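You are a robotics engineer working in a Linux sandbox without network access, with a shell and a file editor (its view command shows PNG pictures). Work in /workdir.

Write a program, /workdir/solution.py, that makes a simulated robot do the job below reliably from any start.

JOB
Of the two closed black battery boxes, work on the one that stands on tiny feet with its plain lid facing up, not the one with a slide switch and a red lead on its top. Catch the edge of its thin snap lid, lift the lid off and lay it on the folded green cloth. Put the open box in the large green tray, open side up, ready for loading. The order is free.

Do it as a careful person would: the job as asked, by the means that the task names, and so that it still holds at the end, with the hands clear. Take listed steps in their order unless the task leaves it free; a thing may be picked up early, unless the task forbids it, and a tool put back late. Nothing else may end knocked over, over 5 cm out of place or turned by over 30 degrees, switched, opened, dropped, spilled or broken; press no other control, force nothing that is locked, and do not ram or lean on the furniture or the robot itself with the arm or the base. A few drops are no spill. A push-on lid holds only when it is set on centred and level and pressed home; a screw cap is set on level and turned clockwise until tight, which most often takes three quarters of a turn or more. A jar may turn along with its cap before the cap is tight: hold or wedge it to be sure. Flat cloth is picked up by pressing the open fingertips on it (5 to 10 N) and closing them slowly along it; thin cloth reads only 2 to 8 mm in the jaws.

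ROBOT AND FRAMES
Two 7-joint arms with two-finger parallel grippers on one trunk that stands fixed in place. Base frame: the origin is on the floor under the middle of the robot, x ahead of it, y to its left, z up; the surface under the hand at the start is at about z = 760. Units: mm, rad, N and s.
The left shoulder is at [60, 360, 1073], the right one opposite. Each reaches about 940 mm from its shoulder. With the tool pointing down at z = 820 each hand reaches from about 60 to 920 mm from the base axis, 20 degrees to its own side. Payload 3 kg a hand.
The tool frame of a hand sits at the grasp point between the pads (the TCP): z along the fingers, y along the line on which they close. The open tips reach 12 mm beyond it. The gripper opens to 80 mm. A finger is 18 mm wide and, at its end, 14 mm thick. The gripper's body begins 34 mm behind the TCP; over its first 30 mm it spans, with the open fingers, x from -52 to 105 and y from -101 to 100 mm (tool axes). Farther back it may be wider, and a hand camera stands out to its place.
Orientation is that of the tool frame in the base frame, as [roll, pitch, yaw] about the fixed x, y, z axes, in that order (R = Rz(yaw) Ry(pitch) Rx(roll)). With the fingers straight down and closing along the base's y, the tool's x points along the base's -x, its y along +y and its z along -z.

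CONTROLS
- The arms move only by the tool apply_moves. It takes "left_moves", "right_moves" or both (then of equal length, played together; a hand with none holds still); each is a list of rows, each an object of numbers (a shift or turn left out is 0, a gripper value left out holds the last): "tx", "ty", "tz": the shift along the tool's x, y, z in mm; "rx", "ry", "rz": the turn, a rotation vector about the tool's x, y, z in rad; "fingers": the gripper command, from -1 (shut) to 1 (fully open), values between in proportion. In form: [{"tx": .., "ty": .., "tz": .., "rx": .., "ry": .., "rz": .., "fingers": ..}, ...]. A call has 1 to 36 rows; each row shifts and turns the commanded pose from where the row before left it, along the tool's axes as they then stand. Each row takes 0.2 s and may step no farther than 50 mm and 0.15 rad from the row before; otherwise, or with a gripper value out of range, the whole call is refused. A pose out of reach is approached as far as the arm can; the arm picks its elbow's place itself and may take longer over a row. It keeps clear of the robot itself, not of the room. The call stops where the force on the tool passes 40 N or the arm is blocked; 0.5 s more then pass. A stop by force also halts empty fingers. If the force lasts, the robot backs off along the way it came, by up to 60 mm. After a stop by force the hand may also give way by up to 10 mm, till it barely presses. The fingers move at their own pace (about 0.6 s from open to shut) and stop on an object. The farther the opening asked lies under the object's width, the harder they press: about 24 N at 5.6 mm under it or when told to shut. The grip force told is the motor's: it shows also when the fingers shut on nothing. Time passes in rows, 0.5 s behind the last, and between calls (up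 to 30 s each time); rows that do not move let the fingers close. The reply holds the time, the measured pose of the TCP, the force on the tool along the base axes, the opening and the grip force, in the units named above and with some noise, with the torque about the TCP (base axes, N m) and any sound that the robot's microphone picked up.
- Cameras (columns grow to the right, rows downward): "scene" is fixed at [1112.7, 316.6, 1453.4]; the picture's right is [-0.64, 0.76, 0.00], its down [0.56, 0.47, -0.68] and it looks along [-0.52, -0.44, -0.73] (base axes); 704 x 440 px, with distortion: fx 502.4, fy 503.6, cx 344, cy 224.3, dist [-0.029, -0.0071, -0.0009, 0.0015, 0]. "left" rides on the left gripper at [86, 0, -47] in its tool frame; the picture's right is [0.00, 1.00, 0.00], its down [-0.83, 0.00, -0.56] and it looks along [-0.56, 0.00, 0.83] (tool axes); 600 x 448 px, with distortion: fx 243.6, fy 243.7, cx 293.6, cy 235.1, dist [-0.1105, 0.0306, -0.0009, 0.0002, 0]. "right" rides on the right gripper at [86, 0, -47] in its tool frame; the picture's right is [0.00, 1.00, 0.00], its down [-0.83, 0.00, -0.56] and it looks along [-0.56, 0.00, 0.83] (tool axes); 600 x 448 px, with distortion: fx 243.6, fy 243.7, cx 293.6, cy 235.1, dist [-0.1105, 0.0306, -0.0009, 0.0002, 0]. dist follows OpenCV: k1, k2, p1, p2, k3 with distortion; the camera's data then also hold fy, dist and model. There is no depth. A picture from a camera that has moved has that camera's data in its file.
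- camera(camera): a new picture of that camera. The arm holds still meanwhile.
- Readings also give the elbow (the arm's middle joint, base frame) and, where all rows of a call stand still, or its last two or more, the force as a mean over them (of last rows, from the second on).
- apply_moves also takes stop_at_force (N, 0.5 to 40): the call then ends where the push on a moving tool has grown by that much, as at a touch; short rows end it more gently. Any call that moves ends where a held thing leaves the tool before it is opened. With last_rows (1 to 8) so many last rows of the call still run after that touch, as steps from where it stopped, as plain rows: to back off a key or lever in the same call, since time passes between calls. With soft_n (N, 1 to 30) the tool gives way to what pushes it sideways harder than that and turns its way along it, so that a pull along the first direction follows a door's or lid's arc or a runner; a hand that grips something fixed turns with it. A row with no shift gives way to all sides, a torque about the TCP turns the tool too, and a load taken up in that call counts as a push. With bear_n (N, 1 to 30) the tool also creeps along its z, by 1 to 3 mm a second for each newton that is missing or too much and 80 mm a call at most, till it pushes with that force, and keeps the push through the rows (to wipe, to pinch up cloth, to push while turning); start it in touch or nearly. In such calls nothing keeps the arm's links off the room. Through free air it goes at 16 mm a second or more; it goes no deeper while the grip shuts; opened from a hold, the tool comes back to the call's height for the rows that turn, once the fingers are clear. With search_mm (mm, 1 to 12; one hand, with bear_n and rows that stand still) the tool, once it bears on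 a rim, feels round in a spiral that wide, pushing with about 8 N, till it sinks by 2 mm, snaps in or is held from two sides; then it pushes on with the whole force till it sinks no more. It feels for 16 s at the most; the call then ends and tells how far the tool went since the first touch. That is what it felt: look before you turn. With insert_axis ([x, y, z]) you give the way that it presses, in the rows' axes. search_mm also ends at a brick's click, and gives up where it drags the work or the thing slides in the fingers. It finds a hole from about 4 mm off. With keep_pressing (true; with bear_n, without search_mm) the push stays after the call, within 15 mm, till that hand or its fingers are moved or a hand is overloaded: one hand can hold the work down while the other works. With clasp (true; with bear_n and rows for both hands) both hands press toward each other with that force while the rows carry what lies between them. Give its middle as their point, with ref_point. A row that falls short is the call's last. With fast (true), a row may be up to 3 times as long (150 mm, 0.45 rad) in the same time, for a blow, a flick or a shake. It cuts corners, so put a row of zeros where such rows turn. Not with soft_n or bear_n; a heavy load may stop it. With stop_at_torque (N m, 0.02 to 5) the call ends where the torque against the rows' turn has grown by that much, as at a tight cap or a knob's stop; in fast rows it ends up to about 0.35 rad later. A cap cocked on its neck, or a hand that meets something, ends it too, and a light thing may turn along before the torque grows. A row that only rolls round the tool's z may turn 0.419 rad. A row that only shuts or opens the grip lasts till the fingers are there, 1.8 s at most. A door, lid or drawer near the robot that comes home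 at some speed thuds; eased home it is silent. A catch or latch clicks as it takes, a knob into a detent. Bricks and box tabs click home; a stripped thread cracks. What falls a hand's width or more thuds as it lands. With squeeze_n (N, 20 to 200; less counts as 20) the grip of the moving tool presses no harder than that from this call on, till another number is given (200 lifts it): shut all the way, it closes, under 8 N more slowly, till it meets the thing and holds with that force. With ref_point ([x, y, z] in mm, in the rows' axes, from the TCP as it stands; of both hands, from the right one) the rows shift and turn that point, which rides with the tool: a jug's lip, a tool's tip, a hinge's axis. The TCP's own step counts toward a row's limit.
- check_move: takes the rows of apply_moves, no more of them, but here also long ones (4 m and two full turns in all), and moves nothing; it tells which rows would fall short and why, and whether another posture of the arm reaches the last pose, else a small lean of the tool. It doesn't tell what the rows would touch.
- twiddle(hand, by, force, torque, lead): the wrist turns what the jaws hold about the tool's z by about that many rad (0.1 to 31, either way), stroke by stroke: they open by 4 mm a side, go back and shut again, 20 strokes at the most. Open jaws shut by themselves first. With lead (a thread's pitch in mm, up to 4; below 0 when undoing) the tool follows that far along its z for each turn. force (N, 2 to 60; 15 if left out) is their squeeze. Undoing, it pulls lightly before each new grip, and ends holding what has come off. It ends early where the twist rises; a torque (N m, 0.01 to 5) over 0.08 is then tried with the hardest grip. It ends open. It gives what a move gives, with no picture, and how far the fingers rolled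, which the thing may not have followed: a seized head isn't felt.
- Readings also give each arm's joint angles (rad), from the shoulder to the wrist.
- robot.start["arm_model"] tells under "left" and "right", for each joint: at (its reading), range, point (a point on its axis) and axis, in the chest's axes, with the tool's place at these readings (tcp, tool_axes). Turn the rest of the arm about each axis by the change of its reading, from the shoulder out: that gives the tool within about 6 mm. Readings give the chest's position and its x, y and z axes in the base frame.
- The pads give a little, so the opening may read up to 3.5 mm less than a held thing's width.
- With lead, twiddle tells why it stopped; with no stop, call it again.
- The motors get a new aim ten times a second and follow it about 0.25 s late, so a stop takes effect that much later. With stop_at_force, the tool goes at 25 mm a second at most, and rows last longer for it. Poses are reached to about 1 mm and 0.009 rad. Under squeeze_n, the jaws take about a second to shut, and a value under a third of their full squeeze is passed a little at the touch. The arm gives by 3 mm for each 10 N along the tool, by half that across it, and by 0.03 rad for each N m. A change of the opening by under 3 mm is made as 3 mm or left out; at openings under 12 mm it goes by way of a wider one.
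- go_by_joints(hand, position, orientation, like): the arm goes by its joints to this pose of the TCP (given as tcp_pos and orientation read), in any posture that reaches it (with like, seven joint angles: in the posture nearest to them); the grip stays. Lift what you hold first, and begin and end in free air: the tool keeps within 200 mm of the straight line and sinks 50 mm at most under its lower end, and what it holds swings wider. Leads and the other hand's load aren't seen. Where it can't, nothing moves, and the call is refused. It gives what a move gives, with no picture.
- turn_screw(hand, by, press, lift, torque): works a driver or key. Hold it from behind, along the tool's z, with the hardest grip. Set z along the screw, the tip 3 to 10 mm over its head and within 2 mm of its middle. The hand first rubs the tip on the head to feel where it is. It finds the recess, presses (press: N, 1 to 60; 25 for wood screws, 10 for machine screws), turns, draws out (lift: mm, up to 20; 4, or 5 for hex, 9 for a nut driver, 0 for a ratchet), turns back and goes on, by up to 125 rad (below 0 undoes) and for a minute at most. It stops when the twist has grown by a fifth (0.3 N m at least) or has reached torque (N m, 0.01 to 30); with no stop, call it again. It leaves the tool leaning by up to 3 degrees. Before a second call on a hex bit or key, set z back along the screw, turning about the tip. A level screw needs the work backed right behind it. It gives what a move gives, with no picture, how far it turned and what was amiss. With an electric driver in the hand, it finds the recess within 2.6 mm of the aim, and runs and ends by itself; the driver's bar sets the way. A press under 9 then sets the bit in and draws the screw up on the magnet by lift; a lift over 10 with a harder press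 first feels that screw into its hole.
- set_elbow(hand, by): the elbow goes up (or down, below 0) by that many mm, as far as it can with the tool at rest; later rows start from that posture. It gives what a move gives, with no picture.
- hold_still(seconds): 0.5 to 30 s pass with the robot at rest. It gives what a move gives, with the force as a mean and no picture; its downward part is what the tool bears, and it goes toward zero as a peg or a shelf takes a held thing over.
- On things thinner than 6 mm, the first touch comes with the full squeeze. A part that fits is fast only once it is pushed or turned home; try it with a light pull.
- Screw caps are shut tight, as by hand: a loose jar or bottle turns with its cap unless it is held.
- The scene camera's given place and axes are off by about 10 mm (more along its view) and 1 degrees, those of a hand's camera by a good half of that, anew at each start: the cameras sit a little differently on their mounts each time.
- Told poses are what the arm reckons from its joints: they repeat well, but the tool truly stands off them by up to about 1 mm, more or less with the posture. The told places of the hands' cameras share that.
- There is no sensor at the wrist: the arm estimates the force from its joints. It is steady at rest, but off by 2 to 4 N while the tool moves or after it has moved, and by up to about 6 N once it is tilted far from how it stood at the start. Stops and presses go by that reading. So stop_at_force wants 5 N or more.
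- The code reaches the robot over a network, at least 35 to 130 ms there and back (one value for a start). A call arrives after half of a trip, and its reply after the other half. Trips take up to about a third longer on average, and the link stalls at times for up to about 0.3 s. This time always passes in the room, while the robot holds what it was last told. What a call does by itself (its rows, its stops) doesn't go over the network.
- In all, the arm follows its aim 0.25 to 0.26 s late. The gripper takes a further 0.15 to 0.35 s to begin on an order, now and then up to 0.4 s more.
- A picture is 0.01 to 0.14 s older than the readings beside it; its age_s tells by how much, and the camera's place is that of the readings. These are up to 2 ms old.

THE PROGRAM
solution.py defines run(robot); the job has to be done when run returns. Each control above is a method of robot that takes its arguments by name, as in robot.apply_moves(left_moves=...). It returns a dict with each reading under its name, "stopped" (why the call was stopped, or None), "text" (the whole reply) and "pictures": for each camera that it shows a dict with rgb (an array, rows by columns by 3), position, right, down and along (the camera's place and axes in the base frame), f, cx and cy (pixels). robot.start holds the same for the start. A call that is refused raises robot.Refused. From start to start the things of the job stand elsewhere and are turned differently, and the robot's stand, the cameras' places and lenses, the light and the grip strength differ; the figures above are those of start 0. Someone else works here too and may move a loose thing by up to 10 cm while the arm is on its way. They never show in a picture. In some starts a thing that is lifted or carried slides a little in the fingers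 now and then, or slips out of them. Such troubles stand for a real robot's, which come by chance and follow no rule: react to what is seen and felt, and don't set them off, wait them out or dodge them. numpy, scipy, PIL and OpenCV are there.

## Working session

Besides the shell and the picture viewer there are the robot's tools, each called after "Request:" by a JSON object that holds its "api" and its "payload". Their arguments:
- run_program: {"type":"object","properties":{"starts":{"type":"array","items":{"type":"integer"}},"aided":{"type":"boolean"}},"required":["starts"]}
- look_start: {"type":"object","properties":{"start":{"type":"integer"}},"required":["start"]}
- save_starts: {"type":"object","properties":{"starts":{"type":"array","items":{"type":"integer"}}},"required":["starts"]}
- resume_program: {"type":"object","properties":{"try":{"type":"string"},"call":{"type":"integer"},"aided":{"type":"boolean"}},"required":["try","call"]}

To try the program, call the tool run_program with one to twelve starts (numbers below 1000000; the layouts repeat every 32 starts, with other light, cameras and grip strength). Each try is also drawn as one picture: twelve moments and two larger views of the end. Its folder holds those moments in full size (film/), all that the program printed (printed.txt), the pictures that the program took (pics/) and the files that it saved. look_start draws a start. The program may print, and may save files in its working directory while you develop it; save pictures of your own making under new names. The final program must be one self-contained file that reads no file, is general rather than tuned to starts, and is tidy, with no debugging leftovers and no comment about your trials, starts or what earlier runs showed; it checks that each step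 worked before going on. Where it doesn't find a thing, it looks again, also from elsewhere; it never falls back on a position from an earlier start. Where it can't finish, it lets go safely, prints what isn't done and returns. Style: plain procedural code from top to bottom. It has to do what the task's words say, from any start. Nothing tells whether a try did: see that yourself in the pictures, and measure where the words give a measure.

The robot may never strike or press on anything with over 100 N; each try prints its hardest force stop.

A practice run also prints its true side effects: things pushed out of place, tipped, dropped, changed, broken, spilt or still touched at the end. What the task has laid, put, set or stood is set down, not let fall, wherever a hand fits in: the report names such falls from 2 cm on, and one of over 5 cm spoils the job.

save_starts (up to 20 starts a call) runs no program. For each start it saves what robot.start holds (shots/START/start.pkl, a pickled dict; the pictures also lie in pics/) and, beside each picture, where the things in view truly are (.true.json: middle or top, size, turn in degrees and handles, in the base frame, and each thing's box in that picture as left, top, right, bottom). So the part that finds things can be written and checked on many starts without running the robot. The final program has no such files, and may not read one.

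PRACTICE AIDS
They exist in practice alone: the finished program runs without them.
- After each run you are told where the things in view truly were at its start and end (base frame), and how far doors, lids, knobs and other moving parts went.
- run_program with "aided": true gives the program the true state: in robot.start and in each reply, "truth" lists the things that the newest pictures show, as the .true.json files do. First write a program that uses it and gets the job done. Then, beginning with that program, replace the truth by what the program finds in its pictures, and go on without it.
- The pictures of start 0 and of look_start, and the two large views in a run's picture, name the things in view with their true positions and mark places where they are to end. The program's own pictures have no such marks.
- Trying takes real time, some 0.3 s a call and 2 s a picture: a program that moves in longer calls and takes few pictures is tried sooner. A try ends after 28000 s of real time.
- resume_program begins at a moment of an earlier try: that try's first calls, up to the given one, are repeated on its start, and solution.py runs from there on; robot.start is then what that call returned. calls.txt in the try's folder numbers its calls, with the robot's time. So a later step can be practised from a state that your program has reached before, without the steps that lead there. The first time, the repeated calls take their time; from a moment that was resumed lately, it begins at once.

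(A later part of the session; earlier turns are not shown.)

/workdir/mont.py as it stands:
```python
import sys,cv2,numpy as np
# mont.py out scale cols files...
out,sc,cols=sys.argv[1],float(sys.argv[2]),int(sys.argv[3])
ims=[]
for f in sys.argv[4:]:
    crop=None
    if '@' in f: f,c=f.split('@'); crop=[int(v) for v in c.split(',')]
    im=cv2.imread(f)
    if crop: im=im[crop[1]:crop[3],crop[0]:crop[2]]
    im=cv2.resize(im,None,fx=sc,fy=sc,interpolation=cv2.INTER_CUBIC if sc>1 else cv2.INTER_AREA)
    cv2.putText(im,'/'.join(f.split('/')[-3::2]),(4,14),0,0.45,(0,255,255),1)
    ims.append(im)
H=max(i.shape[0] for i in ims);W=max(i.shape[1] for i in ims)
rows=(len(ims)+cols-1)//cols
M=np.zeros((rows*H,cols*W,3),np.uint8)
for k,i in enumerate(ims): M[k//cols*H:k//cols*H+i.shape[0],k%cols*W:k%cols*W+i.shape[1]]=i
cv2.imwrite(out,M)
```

Request:
{"api": "run_program", "payload": {"starts": [181,182,183,184,185,186,187,188,189,190,191,192]}}

```text
start 181: the program ran to its end; ended at 146 s after 93 calls; force stops 0; side effects: none; picture: runs/085_start181/film.png
truly, at the start (base frame, mm): footed battery box middle [864.0, 123.0, 770.0], turned -94.0 degrees; folded cleaning cloth middle [670.0, -369.0, 770.0], turned -71.0 degrees; kit tray top [633.0, -140.0, 763.0], turned -90.0 degrees; purple nine volt battery middle [747.0, 216.0, 769.0], turned -89.0 degrees; alkaline battery middle [748.0, 239.0, 768.0], turned 3.0 degrees; alkaline battery middle [748.0, 253.0, 768.0], turned 3.0 degrees; red battery lead middle [765.0, 152.0, 771.0]; black battery lead middle [767.0, 154.0, 770.0]; kit tray middle [633.0, -140.0, 775.0], turned -90.0 degrees; red jumper wire middle [715.0, 312.0, 762.0]; barrel plug middle [750.0, 103.0, 766.0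], turned 107.0 degrees; red jumper wire middle [729.0, 314.0, 762.0]; flat battery box middle [789.0, 177.0, 771.0], turned 86.0 degrees; black jumper wire middle [720.0, 353.0, 762.0]; nine volt holder middle [784.0, 125.0, 771.0], turned -99.0 degrees; microphone board middle [797.0, 250.0, 766.0], turned -90.0 degrees
truly, at the end (base frame, mm): footed battery box middle [633.0, -88.0, 771.0], turned -179.0 degrees; folded cleaning cloth middle [670.0, -369.0, 770.0], turned -71.0 degrees; kit tray top [633.0, -140.0, 763.0], turned -90.0 degrees; propeller middle [558.0, -566.0, 804.0], turned to 0.0 degrees (shut 0.0, open 360.0); motor module middle [550.0, -560.0, 780.0], turned -90.0 degrees; lamp module middle [650.0, -560.0, 775.0], turned -90.0 degrees; red jumper wire middle [715.0, 312.0, 762.0]; red jumper wire middle [729.0, 314.0, 762.0]; footed battery box lid middle [668.0, -368.0, 781.0], turned -179.0 degrees; alkaline battery middle [748.0, 253.0, 768.0], turned 3.0 degrees; alkaline battery middle [748.0, 239.0, 768.0], turned 3.0 degrees; purple nine volt battery middle [747.0, 216.0, 769.0], turned -89.0 degrees; voltmeter module middle [750.0, -560.0, 771.0], turned -90.0 degrees; microphone board middle [797.0, 251.0, 766.0], turned -90.0 degrees; red battery lead middle [765.0, 152.0, 771.0]; black battery lead middle [767.0, 154.0, 770.0]
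truly, parts that move: red button cap slides from 0 (shut) to 0 (open) mm: -0 at the start, -0 to -0 on the way, -0 at the end; green button cap slides from 0 (shut) to 0 (open) mm: -0 at the start, -0 to -0 on the way, -0 at the end; blue button cap slides from 0 (shut) to 0 (open) mm: -0 at the start, -0 to -0 on the way, -0 at the end; propeller turns from 0 (shut) to 360 (open) degrees: 0 at the start, 0 to 0 on the way, 0 at the end; yellow button cap slides from 0 (shut) to 0 (open) mm: -0 at the start, -0 to -0 on the way, -0 at the end; flat battery box switch slides from -3 (shut) to 0 (open) mm: -0 at the start, -0 to -0 on the way, -0 at the end; white button cap slides from 0 (shut) to 0 (open) mm: -0 at the start, -0 to -0 on the way, -0 at the end
Done: the lid lies on the cloth
Done: the open box stands in the tray

start 182: the program ran to its end; ended at 144 s after 89 calls; force stops 0; side effects: none; picture: runs/085_start182/film.png
truly, at the start (base frame, mm): footed battery box middle [764.0, 173.0, 770.0], turned -94.0 degrees; folded cleaning cloth middle [541.0, -343.0, 770.0], turned 157.0 degrees; kit tray top [590.0, -65.0, 762.0], turned 3.0 degrees; purple nine volt battery middle [647.0, 266.0, 769.0], turned -89.0 degrees; alkaline battery middle [648.0, 289.0, 768.0], turned 3.0 degrees; alkaline battery middle [648.0, 303.0, 768.0], turned 3.0 degrees; red battery lead middle [665.0, 202.0, 771.0]; black battery lead middle [667.0, 204.0, 770.0]; barrel plug middle [650.0, 153.0, 766.0], turned 123.0 degrees; red jumper wire middle [615.0, 362.0, 762.0]; red jumper wire middle [629.0, 364.0, 762.0]; flat battery box middle [689.0, 227.0, 771.0], turned 86.0 degrees; flat battery box lid middle [689.0, 227.0, 762.0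], turned 86.0 degrees; nine volt holder middle [684.0, 175.0, 771.0], turned -99.0 degrees; microphone board middle [697.0, 301.0, 766.0], turned -90.0 degrees; gas sensor middle [720.0, 252.0, 769.0], turned -92.0 degrees
truly, at the end (base frame, mm): footed battery box middle [538.0, -65.0, 771.0], turned -96.0 degrees; folded cleaning cloth middle [541.0, -343.0, 770.0], turned 157.0 degrees; kit tray top [590.0, -65.0, 762.0], turned 3.0 degrees; propeller middle [458.0, -516.0, 804.0], turned to 0.0 degrees (shut 0.0, open 360.0); motor module middle [450.0, -510.0, 780.0], turned -90.0 degrees; lamp module middle [550.0, -510.0, 775.0], turned -90.0 degrees; red jumper pin middle [602.0, 327.0, 763.0], turned 162.0 degrees; red jumper pin middle [616.0, 301.0, 763.0], turned -80.0 degrees; red jumper wire middle [615.0, 362.0, 762.0]; red jumper wire middle [629.0, 364.0, 762.0]; alkaline battery middle [648.0, 303.0, 768.0], turned 3.0 degrees; alkaline battery middle [648.0, 289.0, 768.0], turned 3.0 degrees; purple nine volt battery middle [647.0, 266.0, 769.0], turned -89.0 degrees; voltmeter module middle [650.0, -510.0, 771.0], turned -90.0 degrees; footed battery box lid middle [542.0, -341.0, 781.0], turned -101.0 degrees; microphone board middle [697.0, 301.0, 766.0], turned -90.0 degrees
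truly, parts that move: red button cap slides from 0 (shut) to 0 (open) mm: -0 at the start, -0 to -0 on the way, -0 at the end; green button cap slides from 0 (shut) to 0 (open) mm: -0 at the start, -0 to -0 on the way, -0 at the end; blue button cap slides from 0 (shut) to 0 (open) mm: -0 at the start, -0 to -0 on the way, -0 at the end; white button cap slides from 0 (shut) to 0 (open) mm: -0 at the start, -0 to -0 on the way, -0 at the end; propeller turns from 0 (shut) to 360 (open) degrees: 0 at the start, 0 to 0 on the way, 0 at the end; yellow button cap slides from 0 (shut) to 0 (open) mm: -0 at the start, -0 to -0 on the way, -0 at the end; flat battery box switch slides from -3 (shut) to 0 (open) mm: -0 at the start, -0 to -0 on the way, -0 at the end
Done: the lid lies on the cloth
Done: the open box stands in the tray

start 183: the program ran to its end; ended at 133 s after 84 calls; force stops 0; side effects: none; picture: runs/085_start183/film.png
truly, at the start (base frame, mm): footed battery box middle [864.0, 123.0, 770.0], turned -94.0 degrees; folded cleaning cloth middle [702.0, -411.0, 770.0], turned -90.0 degrees; kit tray top [695.0, -176.0, 762.0], turned 19.0 degrees; purple nine volt battery middle [747.0, 216.0, 769.0], turned -89.0 degrees; alkaline battery middle [748.0, 239.0, 768.0], turned 3.0 degrees; alkaline battery middle [748.0, 253.0, 768.0], turned 3.0 degrees; red jumper wire middle [715.0, 312.0, 762.0]; red jumper wire middle [729.0, 314.0, 762.0]; red battery lead middle [765.0, 152.0, 771.0]; black battery lead middle [767.0, 154.0, 770.0]; blue jumper pin middle [751.0, 312.0, 763.0], turned -77.0 degrees; black jumper wire middle [720.0, 353.0, 762.0]; red jumper pin middle [700.0, 371.0, 763.0], turned 106.0 degrees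; barrel plug middle [750.0, 103.0, 766.0], turned 123.0 degrees; flat battery box middle [789.0, 177.0, 771.0], turned 86.0 degrees; flat battery box lid middle [789.0, 177.0, 762.0], turned 86.0 degrees
truly, at the end (base frame, mm): footed battery box middle [650.0, -188.0, 771.0], turned -86.0 degrees; folded cleaning cloth middle [702.0, -411.0, 770.0], turned -90.0 degrees; kit tray top [696.0, -177.0, 762.0], turned 19.0 degrees; propeller middle [558.0, -566.0, 804.0], turned to 0.0 degrees (shut 0.0, open 360.0); motor module middle [550.0, -560.0, 780.0], turned -90.0 degrees; lamp module middle [650.0, -560.0, 775.0], turned -90.0 degrees; red jumper pin middle [700.0, 371.0, 763.0], turned 106.0 degrees; red jumper wire middle [715.0, 312.0, 762.0]; black jumper wire middle [720.0, 353.0, 762.0]; red jumper wire middle [729.0, 314.0, 762.0]; footed battery box lid middle [697.0, -408.0, 781.0], turned -91.0 degrees; orange jumper wire middle [736.0, 354.0, 762.0]; green jumper wire middle [742.0, 358.0, 762.0]; white jumper wire middle [748.0, 353.0, 762.0]; blue jumper pin middle [751.0, 312.0, 763.0], turned -77.0 degrees; alkaline battery middle [748.0, 253.0, 768.0], turned 3.0 degrees
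truly, parts that move: propeller turns from 0 (shut) to 360 (open) degrees: 0 at the start, 0 to 0 on the way, 0 at the end; yellow button cap slides from 0 (shut) to 0 (open) mm: -0 at the start, -0 to -0 on the way, -0 at the end; flat battery box switch slides from -3 (shut) to 0 (open) mm: -0 at the start, -0 to -0 on the way, -0 at the end; red button cap slides from 0 (shut) to 0 (open) mm: -0 at the start, -0 to -0 on the way, -0 at the end; green button cap slides from 0 (shut) to 0 (open) mm: -0 at the start, -0 to -0 on the way, -0 at the end; blue button cap slides from 0 (shut) to 0 (open) mm: -0 at the start, -0 to -0 on the way, -0 at the end; white button cap slides from 0 (shut) to 0 (open) mm: -0 at the start, -0 to -0 on the way, -0 at the end
Done: the lid lies on the cloth
Done: the open box stands in the tray

start 184: the program ran to its end; ended at 151 s after 104 calls; force stops 0; side effects: none; picture: runs/085_start184/film.png
truly, at the start (base frame, mm): footed battery box middle [814.0, 123.0, 770.0], turned -94.0 degrees; folded cleaning cloth middle [583.0, -399.0, 770.0], turned -171.0 degrees; kit tray top [698.0, -115.0, 763.0], turned -172.0 degrees; red jumper wire middle [665.0, 312.0, 762.0]; red jumper wire middle [679.0, 314.0, 762.0]; alkaline battery middle [698.0, 253.0, 768.0], turned 3.0 degrees; purple nine volt battery middle [697.0, 216.0, 769.0], turned -89.0 degrees; alkaline battery middle [698.0, 239.0, 768.0], turned 3.0 degrees; black jumper wire middle [670.0, 353.0, 762.0]; orange jumper wire middle [686.0, 354.0, 762.0]; green jumper wire middle [692.0, 358.0, 762.0]; white jumper wire middle [698.0, 353.0, 762.0]; red battery lead middle [715.0, 152.0, 771.0]; blue jumper wire middle [705.0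, 358.0, 762.0]; black battery lead middle [717.0, 154.0, 770.0]; yellow jumper wire middle [711.0, 348.0, 762.0]
truly, at the end (base frame, mm): footed battery box middle [651.0, -119.0, 771.0], turned -95.0 degrees; folded cleaning cloth middle [583.0, -399.0, 770.0], turned -171.0 degrees; kit tray top [698.0, -116.0, 763.0], turned -172.0 degrees; propeller middle [508.0, -566.0, 804.0], turned to 0.0 degrees (shut 0.0, open 360.0); motor module middle [500.0, -560.0, 780.0], turned -90.0 degrees; lamp module middle [600.0, -560.0, 775.0], turned -90.0 degrees; footed battery box lid middle [582.0, -395.0, 781.0], turned -97.0 degrees; red jumper wire middle [665.0, 312.0, 762.0]; red jumper pin middle [652.0, 277.0, 763.0], turned 162.0 degrees; red jumper wire middle [679.0, 314.0, 762.0]; red jumper pin middle [666.0, 251.0, 763.0], turned -80.0 degrees; alkaline battery middle [698.0, 253.0, 768.0], turned 3.0 degrees; yellow jumper pin middle [709.0, 295.0, 763.0], turned -73.0 degrees; alkaline battery middle [698.0, 239.0, 768.0], turned 3.0 degrees; purple nine volt battery middle [697.0, 216.0, 769.0], turned -89.0 degrees; voltmeter module middle [700.0, -560.0, 771.0], turned -90.0 degrees
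truly, parts that move: red button cap slides from 0 (shut) to 0 (open) mm: -0 at the start, -0 to -0 on the way, -0 at the end; green button cap slides from 0 (shut) to 0 (open) mm: -0 at the start, -0 to -0 on the way, -0 at the end; blue button cap slides from 0 (shut) to 0 (open) mm: -0 at the start, -0 to -0 on the way, -0 at the end; propeller turns from 0 (shut) to 360 (open) degrees: 0 at the start, 0 to 0 on the way, 0 at the end; yellow button cap slides from 0 (shut) to 0 (open) mm: -0 at the start, -0 to -0 on the way, -0 at the end; flat battery box switch slides from -3 (shut) to 0 (open) mm: -0 at the start, -0 to -0 on the way, -0 at the end; gas sensor trimmer turns from -120 (shut) to 120 (open) degrees: -0 at the start, -0 to -0 on the way, -0 at the end; microphone board trimmer turns from -120 (shut) to 120 (open) degrees: -0 at the start, -0 to -0 on the way, -0 at the end
Done: the lid lies on the cloth
Done: the open box stands in the tray

start 185: the program ran to its end; ended at 142 s after 86 calls; force stops 0; side effects: none; picture: runs/085_start185/film.png
truly, at the start (base frame, mm): footed battery box middle [814.0, 123.0, 770.0], turned -94.0 degrees; folded cleaning cloth middle [653.0, -385.0, 770.0], turned -62.0 degrees; kit tray top [617.0, -128.0, 763.0], turned -109.0 degrees; purple nine volt battery middle [697.0, 216.0, 769.0], turned -89.0 degrees; alkaline battery middle [698.0, 239.0, 768.0], turned 3.0 degrees; alkaline battery middle [698.0, 253.0, 768.0], turned 3.0 degrees; red battery lead middle [715.0, 152.0, 771.0]; black battery lead middle [717.0, 154.0, 770.0]; red jumper wire middle [665.0, 312.0, 762.0]; flat battery box middle [739.0, 177.0, 771.0], turned 86.0 degrees; flat battery box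 lid middle [739.0, 177.0, 762.0], turned 86.0 degrees; red jumper wire middle [679.0, 314.0, 762.0]; microphone board middle [747.0, 251.0, 766.0], turned -90.0 degrees; barrel plug middle [700.0, 103.0, 766.0], turned 105.0 degrees; gas sensor middle [770.0, 202.0, 769.0], turned -92.0 degrees; nine volt holder middle [734.0, 125.0, 771.0], turned -99.0 degrees
truly, at the end (base frame, mm): footed battery box middle [631.0, -78.0, 772.0], turned 179.0 degrees; folded cleaning cloth middle [653.0, -385.0, 770.0], turned -62.0 degrees; kit tray top [617.0, -128.0, 763.0], turned -109.0 degrees; propeller middle [508.0, -566.0, 804.0], turned to 0.0 degrees (shut 0.0, open 360.0); motor module middle [500.0, -560.0, 780.0], turned -90.0 degrees; lamp module middle [600.0, -560.0, 775.0], turned -90.0 degrees; alkaline battery middle [698.0, 253.0, 768.0], turned 3.0 degrees; footed battery box lid middle [654.0, -383.0, 781.0], turned 179.0 degrees; alkaline battery middle [698.0, 239.0, 768.0], turned 3.0 degrees; purple nine volt battery middle [697.0, 216.0, 769.0], turned -89.0 degrees; voltmeter module middle [700.0, -560.0, 771.0], turned -90.0 degrees; microphone board middle [747.0, 251.0, 766.0], turned -90.0 degrees; line sensor middle [782.0, 318.0, 765.0], turned -83.0 degrees; red battery lead middle [715.0, 152.0, 771.0]; black battery lead middle [717.0, 154.0, 770.0]; digit display middle [777.0, 251.0, 767.0], turned -93.0 degrees
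truly, parts that move: propeller turns from 0 (shut) to 360 (open) degrees: 0 at the start, 0 to 0 on the way, 0 at the end; yellow button cap slides from 0 (shut) to 0 (open) mm: -0 at the start, -0 to -0 on the way, -0 at the end; flat battery box switch slides from -3 (shut) to 0 (open) mm: -0 at the start, -0 to -0 on the way, -0 at the end; red button cap slides from 0 (shut) to 0 (open) mm: -0 at the start, -0 to -0 on the way, -0 at the end; green button cap slides from 0 (shut) to 0 (open) mm: -0 at the start, -0 to -0 on the way, -0 at the end; white button cap slides from 0 (shut) to 0 (open) mm: -0 at the start, -0 to -0 on the way, -0 at the end; blue button cap slides from 0 (shut) to 0 (open) mm: -0 at the start, -0 to -0 on the way, -0 at the end
Done: the lid lies on the cloth
Done: the open box stands in the tray

start 186: the program ran to its end; ended at 151 s after 100 calls; force stops 0; side effects: none; picture: runs/085_start186/film.png
truly, at the start (base frame, mm): footed battery box middle [814.0, 123.0, 770.0], turned -94.0 degrees; folded cleaning cloth middle [644.0, -377.0, 770.0], turned 126.0 degrees; kit tray top [697.0, -132.0, 762.0], turned -16.0 degrees; kit tray middle [697.0, -132.0, 774.0], turned -16.0 degrees; red jumper wire middle [665.0, 312.0, 762.0]; purple nine volt battery middle [697.0, 216.0, 769.0], turned -89.0 degrees; alkaline battery middle [698.0, 239.0, 768.0], turned 3.0 degrees; alkaline battery middle [698.0, 253.0, 768.0], turned 3.0 degrees; red jumper wire middle [679.0, 314.0, 762.0]; black jumper wire middle [670.0, 353.0, 762.0]; red button cap middle [823.0, -273.0, 773.0], slid to -0.0 (shut 0.0, open 0.0); red battery lead middle [715.0, 152.0, 771.0]; black battery lead middle [717.0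, 154.0, 770.0]; green button cap middle [831.0, -293.0, 773.0], slid to -0.0 (shut 0.0, open 0.0); orange jumper wire middle [686.0, 354.0, 762.0]; barrel plug middle [700.0, 103.0, 766.0], turned 123.0 degrees
truly, at the end (base frame, mm): footed battery box middle [652.0, -112.0, 771.0], turned -120.0 degrees; folded cleaning cloth middle [644.0, -377.0, 770.0], turned 126.0 degrees; kit tray top [698.0, -132.0, 762.0], turned -16.0 degrees; propeller middle [508.0, -566.0, 804.0], turned to 0.0 degrees (shut 0.0, open 360.0); motor module middle [500.0, -560.0, 780.0], turned -90.0 degrees; lamp module middle [600.0, -560.0, 775.0], turned -90.0 degrees; red jumper wire middle [665.0, 312.0, 762.0]; red jumper pin middle [652.0, 277.0, 763.0], turned 162.0 degrees; black jumper wire middle [670.0, 353.0, 762.0]; red jumper wire middle [679.0, 314.0, 762.0]; orange jumper wire middle [686.0, 354.0, 762.0]; green jumper pin middle [692.0, 312.0, 763.0], turned -82.0 degrees; green jumper wire middle [692.0, 358.0, 762.0]; white jumper wire middle [698.0, 354.0, 762.0]; footed battery box lid middle [639.0, -372.0, 781.0], turned -121.0 degrees; blue jumper wire middle [705.0, 358.0, 762.0]
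truly, parts that move: red button cap slides from 0 (shut) to 0 (open) mm: -0 at the start, -0 to -0 on the way, -0 at the end; green button cap slides from 0 (shut) to 0 (open) mm: -0 at the start, -0 to -0 on the way, -0 at the end; blue button cap slides from 0 (shut) to 0 (open) mm: -0 at the start, -0 to -0 on the way, -0 at the end; propeller turns from 0 (shut) to 360 (open) degrees: 0 at the start, 0 to 0 on the way, 0 at the end; yellow button cap slides from 0 (shut) to 0 (open) mm: -0 at the start, -0 to -0 on the way, -0 at the end; flat battery box switch slides from -3 (shut) to 0 (open) mm: -0 at the start, -0 to -0 on the way, -0 at the end; white button cap slides from 0 (shut) to 0 (open) mm: -0 at the start, -0 to -0 on the way, -0 at the end
Done: the lid lies on the cloth
Done: the open box stands in the tray

start 187: the program ran to its end; ended at 132 s after 85 calls; force stops 0; side effects: none; picture: runs/085_start187/film.png
truly, at the start (base frame, mm): footed battery box middle [864.0, 123.0, 770.0], turned -94.0 degrees; folded cleaning cloth middle [684.0, -391.0, 770.0], turned -101.0 degrees; kit tray top [756.0, -136.0, 763.0], turned -21.0 degrees; red jumper wire middle [715.0, 312.0, 762.0]; red jumper wire middle [729.0, 314.0, 762.0]; alkaline battery middle [748.0, 253.0, 768.0], turned 3.0 degrees; black jumper wire middle [720.0, 353.0, 762.0]; alkaline battery middle [748.0, 239.0, 768.0], turned 3.0 degrees; propeller middle [558.0, -566.0, 804.0], turned to 0.0 degrees (shut 0.0, open 360.0); purple nine volt battery middle [747.0, 216.0, 769.0], turned -89.0 degrees; orange jumper wire middle [736.0, 354.0, 762.0]; green jumper wire middle [742.0, 358.0, 762.0]; white jumper wire middle [748.0, 354.0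, 762.0]; blue jumper wire middle [755.0, 358.0, 762.0]; motor module middle [550.0, -560.0, 780.0], turned -90.0 degrees; kit tray middle [756.0, -136.0, 775.0], turned -21.0 degrees
truly, at the end (base frame, mm): footed battery box middle [713.0, -116.0, 771.0], turned -128.0 degrees; folded cleaning cloth middle [684.0, -391.0, 770.0], turned -101.0 degrees; kit tray top [756.0, -137.0, 763.0], turned -21.0 degrees; propeller middle [558.0, -566.0, 804.0], turned to 0.0 degrees (shut 0.0, open 360.0); motor module middle [550.0, -560.0, 780.0], turned -90.0 degrees; lamp module middle [650.0, -560.0, 775.0], turned -90.0 degrees; red jumper wire middle [729.0, 314.0, 762.0]; footed battery box lid middle [682.0, -386.0, 781.0], turned -128.0 degrees; alkaline battery middle [748.0, 253.0, 768.0], turned 3.0 degrees; alkaline battery middle [748.0, 239.0, 768.0], turned 3.0 degrees; purple nine volt battery middle [747.0, 216.0, 769.0], turned -89.0 degrees; voltmeter module middle [750.0, -560.0, 771.0], turned -90.0 degrees; microphone board middle [797.0, 251.0, 766.0], turned -90.0 degrees; red battery lead middle [765.0, 152.0, 771.0]; black battery lead middle [767.0, 154.0, 770.0]; red probe lead middle [749.0, 529.0, 766.0]
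truly, parts that move: propeller turns from 0 (shut) to 360 (open) degrees: 0 at the start, 0 to 0 on the way, 0 at the end; red button cap slides from 0 (shut) to 0 (open) mm: -0 at the start, -0 to -0 on the way, -0 at the end; green button cap slides from 0 (shut) to 0 (open) mm: -0 at the start, -0 to -0 on the way, -0 at the end; blue button cap slides from 0 (shut) to 0 (open) mm: -0 at the start, -0 to -0 on the way, -0 at the end; yellow button cap slides from 0 (shut) to 0 (open) mm: -0 at the start, -0 to -0 on the way, -0 at the end; flat battery box switch slides from -3 (shut) to 0 (open) mm: -0 at the start, -0 to -0 on the way, 0 at the end; white button cap slides from 0 (shut) to 0 (open) mm: -0 at the start, -0 to -0 on the way, -0 at the end
Done: the lid lies on the cloth
Done: the open box stands in the tray

start 188: the program ran to its end; ended at 156 s after 101 calls; force stops 0; side effects: none; picture: runs/085_start188/film.png
truly, at the start (base frame, mm): footed battery box middle [864.0, 73.0, 770.0], turned -94.0 degrees; folded cleaning cloth middle [656.0, -447.0, 770.0], turned -116.0 degrees; kit tray top [689.0, -171.0, 763.0], turned -27.0 degrees; kit tray middle [689.0, -171.0, 775.0], turned -27.0 degrees; red jumper pin middle [702.0, 227.0, 763.0], turned 162.0 degrees; red jumper wire middle [715.0, 262.0, 762.0]; purple nine volt battery middle [747.0, 166.0, 769.0], turned -89.0 degrees; alkaline battery middle [748.0, 189.0, 768.0], turned 3.0 degrees; alkaline battery middle [748.0, 203.0, 768.0], turned 3.0 degrees; red jumper wire middle [729.0, 264.0, 762.0]; black jumper wire middle [720.0, 303.0, 762.0]; red battery lead middle [765.0, 102.0, 771.0]; black battery lead middle [767.0, 104.0, 770.0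]; orange jumper wire middle [736.0, 304.0, 762.0]; green jumper wire middle [742.0, 308.0, 762.0]; white jumper wire middle [748.0, 303.0, 762.0]
truly, at the end (base frame, mm): footed battery box middle [647.0, -143.0, 771.0], turned -131.0 degrees; folded cleaning cloth middle [656.0, -447.0, 770.0], turned -116.0 degrees; kit tray top [689.0, -171.0, 763.0], turned -27.0 degrees; propeller middle [558.0, -616.0, 804.0], turned to 0.0 degrees (shut 0.0, open 360.0); motor module middle [550.0, -610.0, 780.0], turned -90.0 degrees; footed battery box lid middle [657.0, -418.0, 781.0], turned -130.0 degrees; lamp module middle [650.0, -610.0, 775.0], turned -90.0 degrees; red jumper wire middle [715.0, 262.0, 762.0]; red jumper pin middle [702.0, 227.0, 763.0], turned 162.0 degrees; orange jumper wire middle [736.0, 304.0, 762.0]; black jumper pin middle [730.0, 260.0, 763.0], turned -73.0 degrees; red jumper wire middle [729.0, 264.0, 762.0]; green jumper wire middle [742.0, 308.0, 762.0]; white jumper wire middle [748.0, 303.0, 762.0]; green jumper pin middle [742.0, 262.0, 763.0], turned -82.0 degrees; blue jumper wire middle [755.0, 308.0, 762.0]
truly, parts that move: red button cap slides from 0 (shut) to 0 (open) mm: -0 at the start, -0 to -0 on the way, -0 at the end; green button cap slides from 0 (shut) to 0 (open) mm: -0 at the start, -0 to -0 on the way, -0 at the end; propeller turns from 0 (shut) to 360 (open) degrees: 0 at the start, 0 to 0 on the way, 0 at the end; yellow button cap slides from 0 (shut) to 0 (open) mm: -0 at the start, -0 to -0 on the way, -0 at the end; flat battery box switch slides from -3 (shut) to 0 (open) mm: -0 at the start, -0 to -0 on the way, -0 at the end; blue button cap slides from 0 (shut) to 0 (open) mm: -0 at the start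, -0 to -0 on the way, -0 at the end; white button cap slides from 0 (shut) to 0 (open) mm: -0 at the start, -0 to -0 on the way, -0 at the end
Done: the lid lies on the cloth
Done: the open box stands in the tray

start 189: the program ran to its end; ended at 142 s after 89 calls; force stops 0; side effects: none; picture: runs/085_start189/film.png
truly, at the start (base frame, mm): footed battery box middle [814.0, 73.0, 770.0], turned -94.0 degrees; folded cleaning cloth middle [651.0, -453.0, 770.0], turned -93.0 degrees; kit tray top [607.0, -196.0, 763.0], turned 94.0 degrees; red jumper wire middle [665.0, 262.0, 762.0]; red jumper wire middle [679.0, 264.0, 762.0]; black jumper wire middle [670.0, 303.0, 762.0]; alkaline battery middle [698.0, 203.0, 768.0], turned 3.0 degrees; alkaline battery middle [698.0, 189.0, 768.0], turned 3.0 degrees; purple nine volt battery middle [697.0, 166.0, 769.0], turned -89.0 degrees; orange jumper wire middle [686.0, 304.0, 762.0]; green jumper wire middle [692.0, 308.0, 762.0]; white jumper wire middle [698.0, 303.0, 762.0]; blue jumper wire middle [705.0, 308.0, 762.0]; yellow jumper wire middle [711.0, 298.0, 762.0]; microphone board middle [747.0, 201.0, 766.0], turned -90.0 degrees; red battery lead middle [715.0, 102.0, 771.0]
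truly, at the end (base frame, mm): footed battery box middle [606.0, -145.0, 771.0], turned -180.0 degrees; folded cleaning cloth middle [651.0, -453.0, 770.0], turned -93.0 degrees; kit tray top [607.0, -196.0, 763.0], turned 94.0 degrees; propeller middle [508.0, -616.0, 804.0], turned to 0.0 degrees (shut 0.0, open 360.0); motor module middle [500.0, -610.0, 780.0], turned -90.0 degrees; footed battery box lid middle [649.0, -450.0, 781.0], turned 180.0 degrees; lamp module middle [600.0, -610.0, 775.0], turned -90.0 degrees; alkaline battery middle [698.0, 203.0, 768.0], turned 3.0 degrees; alkaline battery middle [698.0, 189.0, 768.0], turned 3.0 degrees; red probe lead middle [699.0, 479.0, 766.0]; voltmeter module middle [700.0, -610.0, 771.0], turned -90.0 degrees; purple nine volt battery middle [697.0, 166.0, 769.0], turned -89.0 degrees; microphone board middle [747.0, 201.0, 766.0], turned -90.0 degrees; line sensor middle [782.0, 268.0, 765.0], turned -83.0 degrees; red probe middle [782.0, 448.0, 765.0], turned -90.0 degrees; black probe lead middle [699.0, 540.0, 766.0]
truly, parts that move: red button cap slides from 0 (shut) to 0 (open) mm: -0 at the start, -0 to -0 on the way, -0 at the end; propeller turns from 0 (shut) to 360 (open) degrees: 0 at the start, 0 to 0 on the way, 0 at the end; yellow button cap slides from 0 (shut) to 0 (open) mm: -0 at the start, -0 to -0 on the way, -0 at the end; flat battery box switch slides from -3 (shut) to 0 (open) mm: -0 at the start, -0 to -0 on the way, -0 at the end; green button cap slides from 0 (shut) to 0 (open) mm: -0 at the start, -0 to -0 on the way, -0 at the end; blue button cap slides from 0 (shut) to 0 (open) mm: -0 at the start, -0 to -0 on the way, -0 at the end; white button cap slides from 0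 (shut) to 0 (open) mm: -0 at the start, -0 to -0 on the way, -0 at the end
Done: the lid lies on the cloth
Done: the open box stands in the tray

start 190: the program ran to its end; ended at 142 s after 91 calls; force stops 0; side effects: none; picture: runs/085_start190/film.png
truly, at the start (base frame, mm): footed battery box middle [864.0, 73.0, 770.0], turned -94.0 degrees; folded cleaning cloth middle [660.0, -418.0, 770.0], turned -86.0 degrees; kit tray top [633.0, -190.0, 763.0], turned -90.0 degrees; kit tray middle [633.0, -190.0, 775.0], turned -90.0 degrees; purple nine volt battery middle [747.0, 166.0, 769.0], turned -89.0 degrees; alkaline battery middle [748.0, 189.0, 768.0], turned 3.0 degrees; alkaline battery middle [748.0, 203.0, 768.0], turned 3.0 degrees; red jumper wire middle [715.0, 262.0, 762.0]; propeller middle [558.0, -616.0, 804.0], turned to 0.0 degrees (shut 0.0, open 360.0); red jumper wire middle [729.0, 264.0, 762.0]; red battery lead middle [765.0, 102.0, 771.0]; black battery lead middle [767.0, 104.0, 770.0]; black jumper wire middle [720.0, 303.0, 762.0]; motor module middle [550.0, -610.0, 780.0], turned -90.0 degrees; barrel plug middle [750.0, 53.0, 766.0], turned 107.0 degrees; orange jumper wire middle [736.0, 304.0, 762.0]
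truly, at the end (base frame, mm): footed battery box middle [627.0, -143.0, 771.0], turned -180.0 degrees; folded cleaning cloth middle [661.0, -418.0, 770.0], turned -86.0 degrees; kit tray top [633.0, -190.0, 763.0], turned -90.0 degrees; propeller middle [558.0, -616.0, 804.0], turned to 0.0 degrees (shut 0.0, open 360.0); motor module middle [550.0, -610.0, 780.0], turned -90.0 degrees; footed battery box lid middle [660.0, -417.0, 781.0], turned 180.0 degrees; lamp module middle [650.0, -610.0, 775.0], turned -90.0 degrees; alkaline battery middle [748.0, 203.0, 768.0], turned 3.0 degrees; alkaline battery middle [748.0, 189.0, 768.0], turned 3.0 degrees; red probe lead middle [749.0, 479.0, 766.0]; purple nine volt battery middle [747.0, 166.0, 769.0], turned -89.0 degrees; voltmeter module middle [750.0, -610.0, 771.0], turned -90.0 degrees; microphone board middle [797.0, 200.0, 766.0], turned -90.0 degrees; black battery lead middle [612.0, -230.0, 766.0]; black probe lead middle [749.0, 540.0, 766.0]; red battery lead middle [611.0, -223.0, 766.0]
truly, parts that move: propeller turns from 0 (shut) to 360 (open) degrees: 0 at the start, 0 to 0 on the way, 0 at the end; red button cap slides from 0 (shut) to 0 (open) mm: -0 at the start, -0 to -0 on the way, -0 at the end; green button cap slides from 0 (shut) to 0 (open) mm: -0 at the start, -0 to -0 on the way, -0 at the end; yellow button cap slides from 0 (shut) to 0 (open) mm: -0 at the start, -0 to -0 on the way, -0 at the end; flat battery box switch slides from -3 (shut) to 0 (open) mm: -0 at the start, -0 to -0 on the way, -0 at the end; blue button cap slides from 0 (shut) to 0 (open) mm: -0 at the start, -0 to -0 on the way, -0 at the end; white button cap slides from 0 (shut) to 0 (open) mm: -0 at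 the start, -0 to -0 on the way, -0 at the end
Done: the lid lies on the cloth
Done: the open box stands in the tray

start 191: the program ran to its end; ended at 177 s after 116 calls; force stops 0; side effects: none; picture: runs/085_start191/film.png
truly, at the start (base frame, mm): footed battery box middle [814.0, 173.0, 770.0], turned -94.0 degrees; folded cleaning cloth middle [646.0, -319.0, 770.0], turned 94.0 degrees; kit tray top [583.0, -90.0, 763.0], turned -90.0 degrees; kit tray middle [583.0, -90.0, 775.0], turned -90.0 degrees; purple nine volt battery middle [697.0, 266.0, 769.0], turned -89.0 degrees; red jumper pin middle [652.0, 327.0, 763.0], turned 162.0 degrees; alkaline battery middle [698.0, 289.0, 768.0], turned 3.0 degrees; alkaline battery middle [698.0, 303.0, 768.0], turned 3.0 degrees; red battery lead middle [715.0, 202.0, 771.0]; black battery lead middle [717.0, 204.0, 770.0]; barrel plug middle [700.0, 153.0, 766.0], turned 107.0 degrees; red jumper wire middle [665.0, 362.0, 762.0]; red jumper wire middle [679.0, 364.0, 762.0]; flat battery box lid middle [739.0, 228.0, 762.0], turned 86.0 degrees; flat battery box middle [739.0, 228.0, 771.0], turned 86.0 degrees; nine volt holder middle [734.0, 175.0, 771.0], turned -99.0 degrees
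truly, at the end (base frame, mm): footed battery box middle [580.0, -39.0, 771.0], turned 179.0 degrees; folded cleaning cloth middle [646.0, -319.0, 770.0], turned 94.0 degrees; kit tray top [583.0, -90.0, 763.0], turned -90.0 degrees; propeller middle [508.0, -516.0, 804.0], turned to 0.0 degrees (shut 0.0, open 360.0); motor module middle [500.0, -510.0, 780.0], turned -90.0 degrees; lamp module middle [600.0, -510.0, 775.0], turned -90.0 degrees; red jumper wire middle [665.0, 362.0, 762.0]; red jumper wire middle [679.0, 364.0, 762.0]; black jumper wire middle [670.0, 403.0, 762.0]; alkaline battery middle [698.0, 303.0, 768.0], turned 3.0 degrees; alkaline battery middle [698.0, 289.0, 768.0], turned 3.0 degrees; purple nine volt battery middle [697.0, 266.0, 769.0], turned -89.0 degrees; orange jumper wire middle [686.0, 404.0, 762.0]; green jumper wire middle [692.0, 408.0, 762.0]; white jumper wire middle [698.0, 404.0, 762.0]; blue jumper wire middle [705.0, 408.0, 762.0]
truly, parts that move: red button cap slides from 0 (shut) to 0 (open) mm: -0 at the start, -0 to -0 on the way, -0 at the end; green button cap slides from 0 (shut) to 0 (open) mm: -0 at the start, -0 to -0 on the way, -0 at the end; blue button cap slides from 0 (shut) to 0 (open) mm: -0 at the start, -0 to -0 on the way, -0 at the end; propeller turns from 0 (shut) to 360 (open) degrees: 0 at the start, 0 to 0 on the way, 0 at the end; yellow button cap slides from 0 (shut) to 0 (open) mm: -0 at the start, -0 to -0 on the way, -0 at the end; flat battery box switch slides from -3 (shut) to 0 (open) mm: -0 at the start, -0 to -0 on the way, -0 at the end; white button cap slides from 0 (shut) to 0 (open) mm: -0 at the start, -0 to -0 on the way, -0 at the end
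Done: the lid lies on the cloth
Done: the open box stands in the tray

start 192: the program ran to its end; ended at 137 s after 90 calls; force stops 0; side effects: none; picture: runs/085_start192/film.png
truly, at the start (base frame, mm): footed battery box middle [864.0, 123.0, 770.0], turned -94.0 degrees; folded cleaning cloth middle [658.0, -371.0, 770.0], turned -149.0 degrees; kit tray top [716.0, -119.0, 762.0], turned 2.0 degrees; purple nine volt battery middle [747.0, 216.0, 769.0], turned -89.0 degrees; alkaline battery middle [748.0, 239.0, 768.0], turned 3.0 degrees; alkaline battery middle [748.0, 253.0, 768.0], turned 3.0 degrees; red jumper wire middle [715.0, 312.0, 762.0]; kit tray middle [716.0, -119.0, 774.0], turned 2.0 degrees; red battery lead middle [765.0, 152.0, 771.0]; barrel plug middle [750.0, 103.0, 766.0], turned 123.0 degrees; black battery lead middle [767.0, 154.0, 770.0]; red jumper wire middle [729.0, 314.0, 762.0]; black jumper wire middle [720.0, 353.0, 762.0]; propeller middle [558.0, -566.0, 804.0], turned to 0.0 degrees (shut 0.0, open 360.0); nine volt holder middle [784.0, 125.0, 771.0], turned -99.0 degrees; flat battery box middle [789.0, 177.0, 771.0], turned 86.0 degrees
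truly, at the end (base frame, mm): footed battery box middle [668.0, -111.0, 771.0], turned -99.0 degrees; folded cleaning cloth middle [658.0, -371.0, 770.0], turned -149.0 degrees; kit tray top [716.0, -119.0, 762.0], turned 2.0 degrees; propeller middle [558.0, -566.0, 804.0], turned to 0.0 degrees (shut 0.0, open 360.0); motor module middle [550.0, -560.0, 780.0], turned -90.0 degrees; lamp module middle [650.0, -560.0, 775.0], turned -90.0 degrees; red jumper pin middle [702.0, 277.0, 763.0], turned 162.0 degrees; red jumper wire middle [715.0, 312.0, 762.0]; footed battery box lid middle [652.0, -369.0, 781.0], turned -102.0 degrees; red jumper pin middle [716.0, 251.0, 763.0], turned -80.0 degrees; red jumper wire middle [729.0, 314.0, 762.0]; alkaline battery middle [748.0, 253.0, 768.0], turned 3.0 degrees; alkaline battery middle [748.0, 239.0, 768.0], turned 3.0 degrees; purple nine volt battery middle [747.0, 216.0, 769.0], turned -89.0 degrees; voltmeter module middle [750.0, -560.0, 771.0], turned -90.0 degrees; microphone board middle [797.0, 250.0, 766.0], turned -90.0 degrees
truly, parts that move: propeller turns from 0 (shut) to 360 (open) degrees: 0 at the start, 0 to 0 on the way, 0 at the end; red button cap slides from 0 (shut) to 0 (open) mm: -0 at the start, -0 to -0 on the way, -0 at the end; green button cap slides from 0 (shut) to 0 (open) mm: -0 at the start, -0 to -0 on the way, -0 at the end; blue button cap slides from 0 (shut) to 0 (open) mm: -0 at the start, -0 to -0 on the way, -0 at the end; white button cap slides from 0 (shut) to 0 (open) mm: -0 at the start, -0 to -0 on the way, -0 at the end; yellow button cap slides from 0 (shut) to 0 (open) mm: -0 at the start, -0 to -0 on the way, -0 at the end; flat battery box switch slides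 from -3 (shut) to 0 (open) mm: -0 at the start, -0 to -0 on the way, -0 at the end
Done: the lid lies on the cloth
Done: the open box stands in the tray
```

```bash
cd /workdir; python3 mont.py mend.png 0.7 4 $(for s in 181 182 183 184 185 186 187 188 189 190 191 192; do ls runs/085_start$s/pics/*_right.png | tail -6 | head -1; done); cat sum.sh | head -20; for s in 181 184 186 188 191; do echo == $s; grep -iE "heard|left the|stopped" runs/085_start$s/calls.txt | head; done; head -5 runs/085_start191/calls.txt
```

```text
#!/bin/bash
# one line per start of a run: sequence of actions + sounds
for d in runs/$1_start*; do echo "${d:5}: $(python3 - $d <<'P'
import sys,re
out=[];last=None
for l in open(sys.argv[1]+'/log.txt'):
    m=re.match(r'(\d+) [lr] (\S+)',l)
    if m:
        a=[w for w in m[2].split('/') if w in("move_box","lift_lid",'lay_lid','pick_lid','draw_lid','tip_over','turn_over','shift_box','bring_aside','seek_box','seek_lid')]
        a=a[-1] if a else last
        if a!=last and not (a or '').startswith('seek'): out.append(f'{a}@{m[1]}')
        last=a
        if 'left the' in l or 'leaves' in l or 'slip' in l: out.append('LOST@'+m[1]+'z'+l.split(']')[0].split()[-1])
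        if 'heard' in l: out.append('('+l.split('heard:')[1].strip()+')')
    elif l.startswith('  pinch'): out.append('p'+l.split()[2])
    elif l.startswith('PRINT'): out.append(l[6:24].strip())
    elif l.startswith('RES'): out.append('\n  '+l.strip())
print(' '.join(out))
P
)"; done
== 181
== 184
== 186
== 188
== 191
1 2.4 s apply_moves
2 2.5 s camera
3 5.9 s apply_moves
4 6.0 s camera
5 9.3 s apply_moves
```

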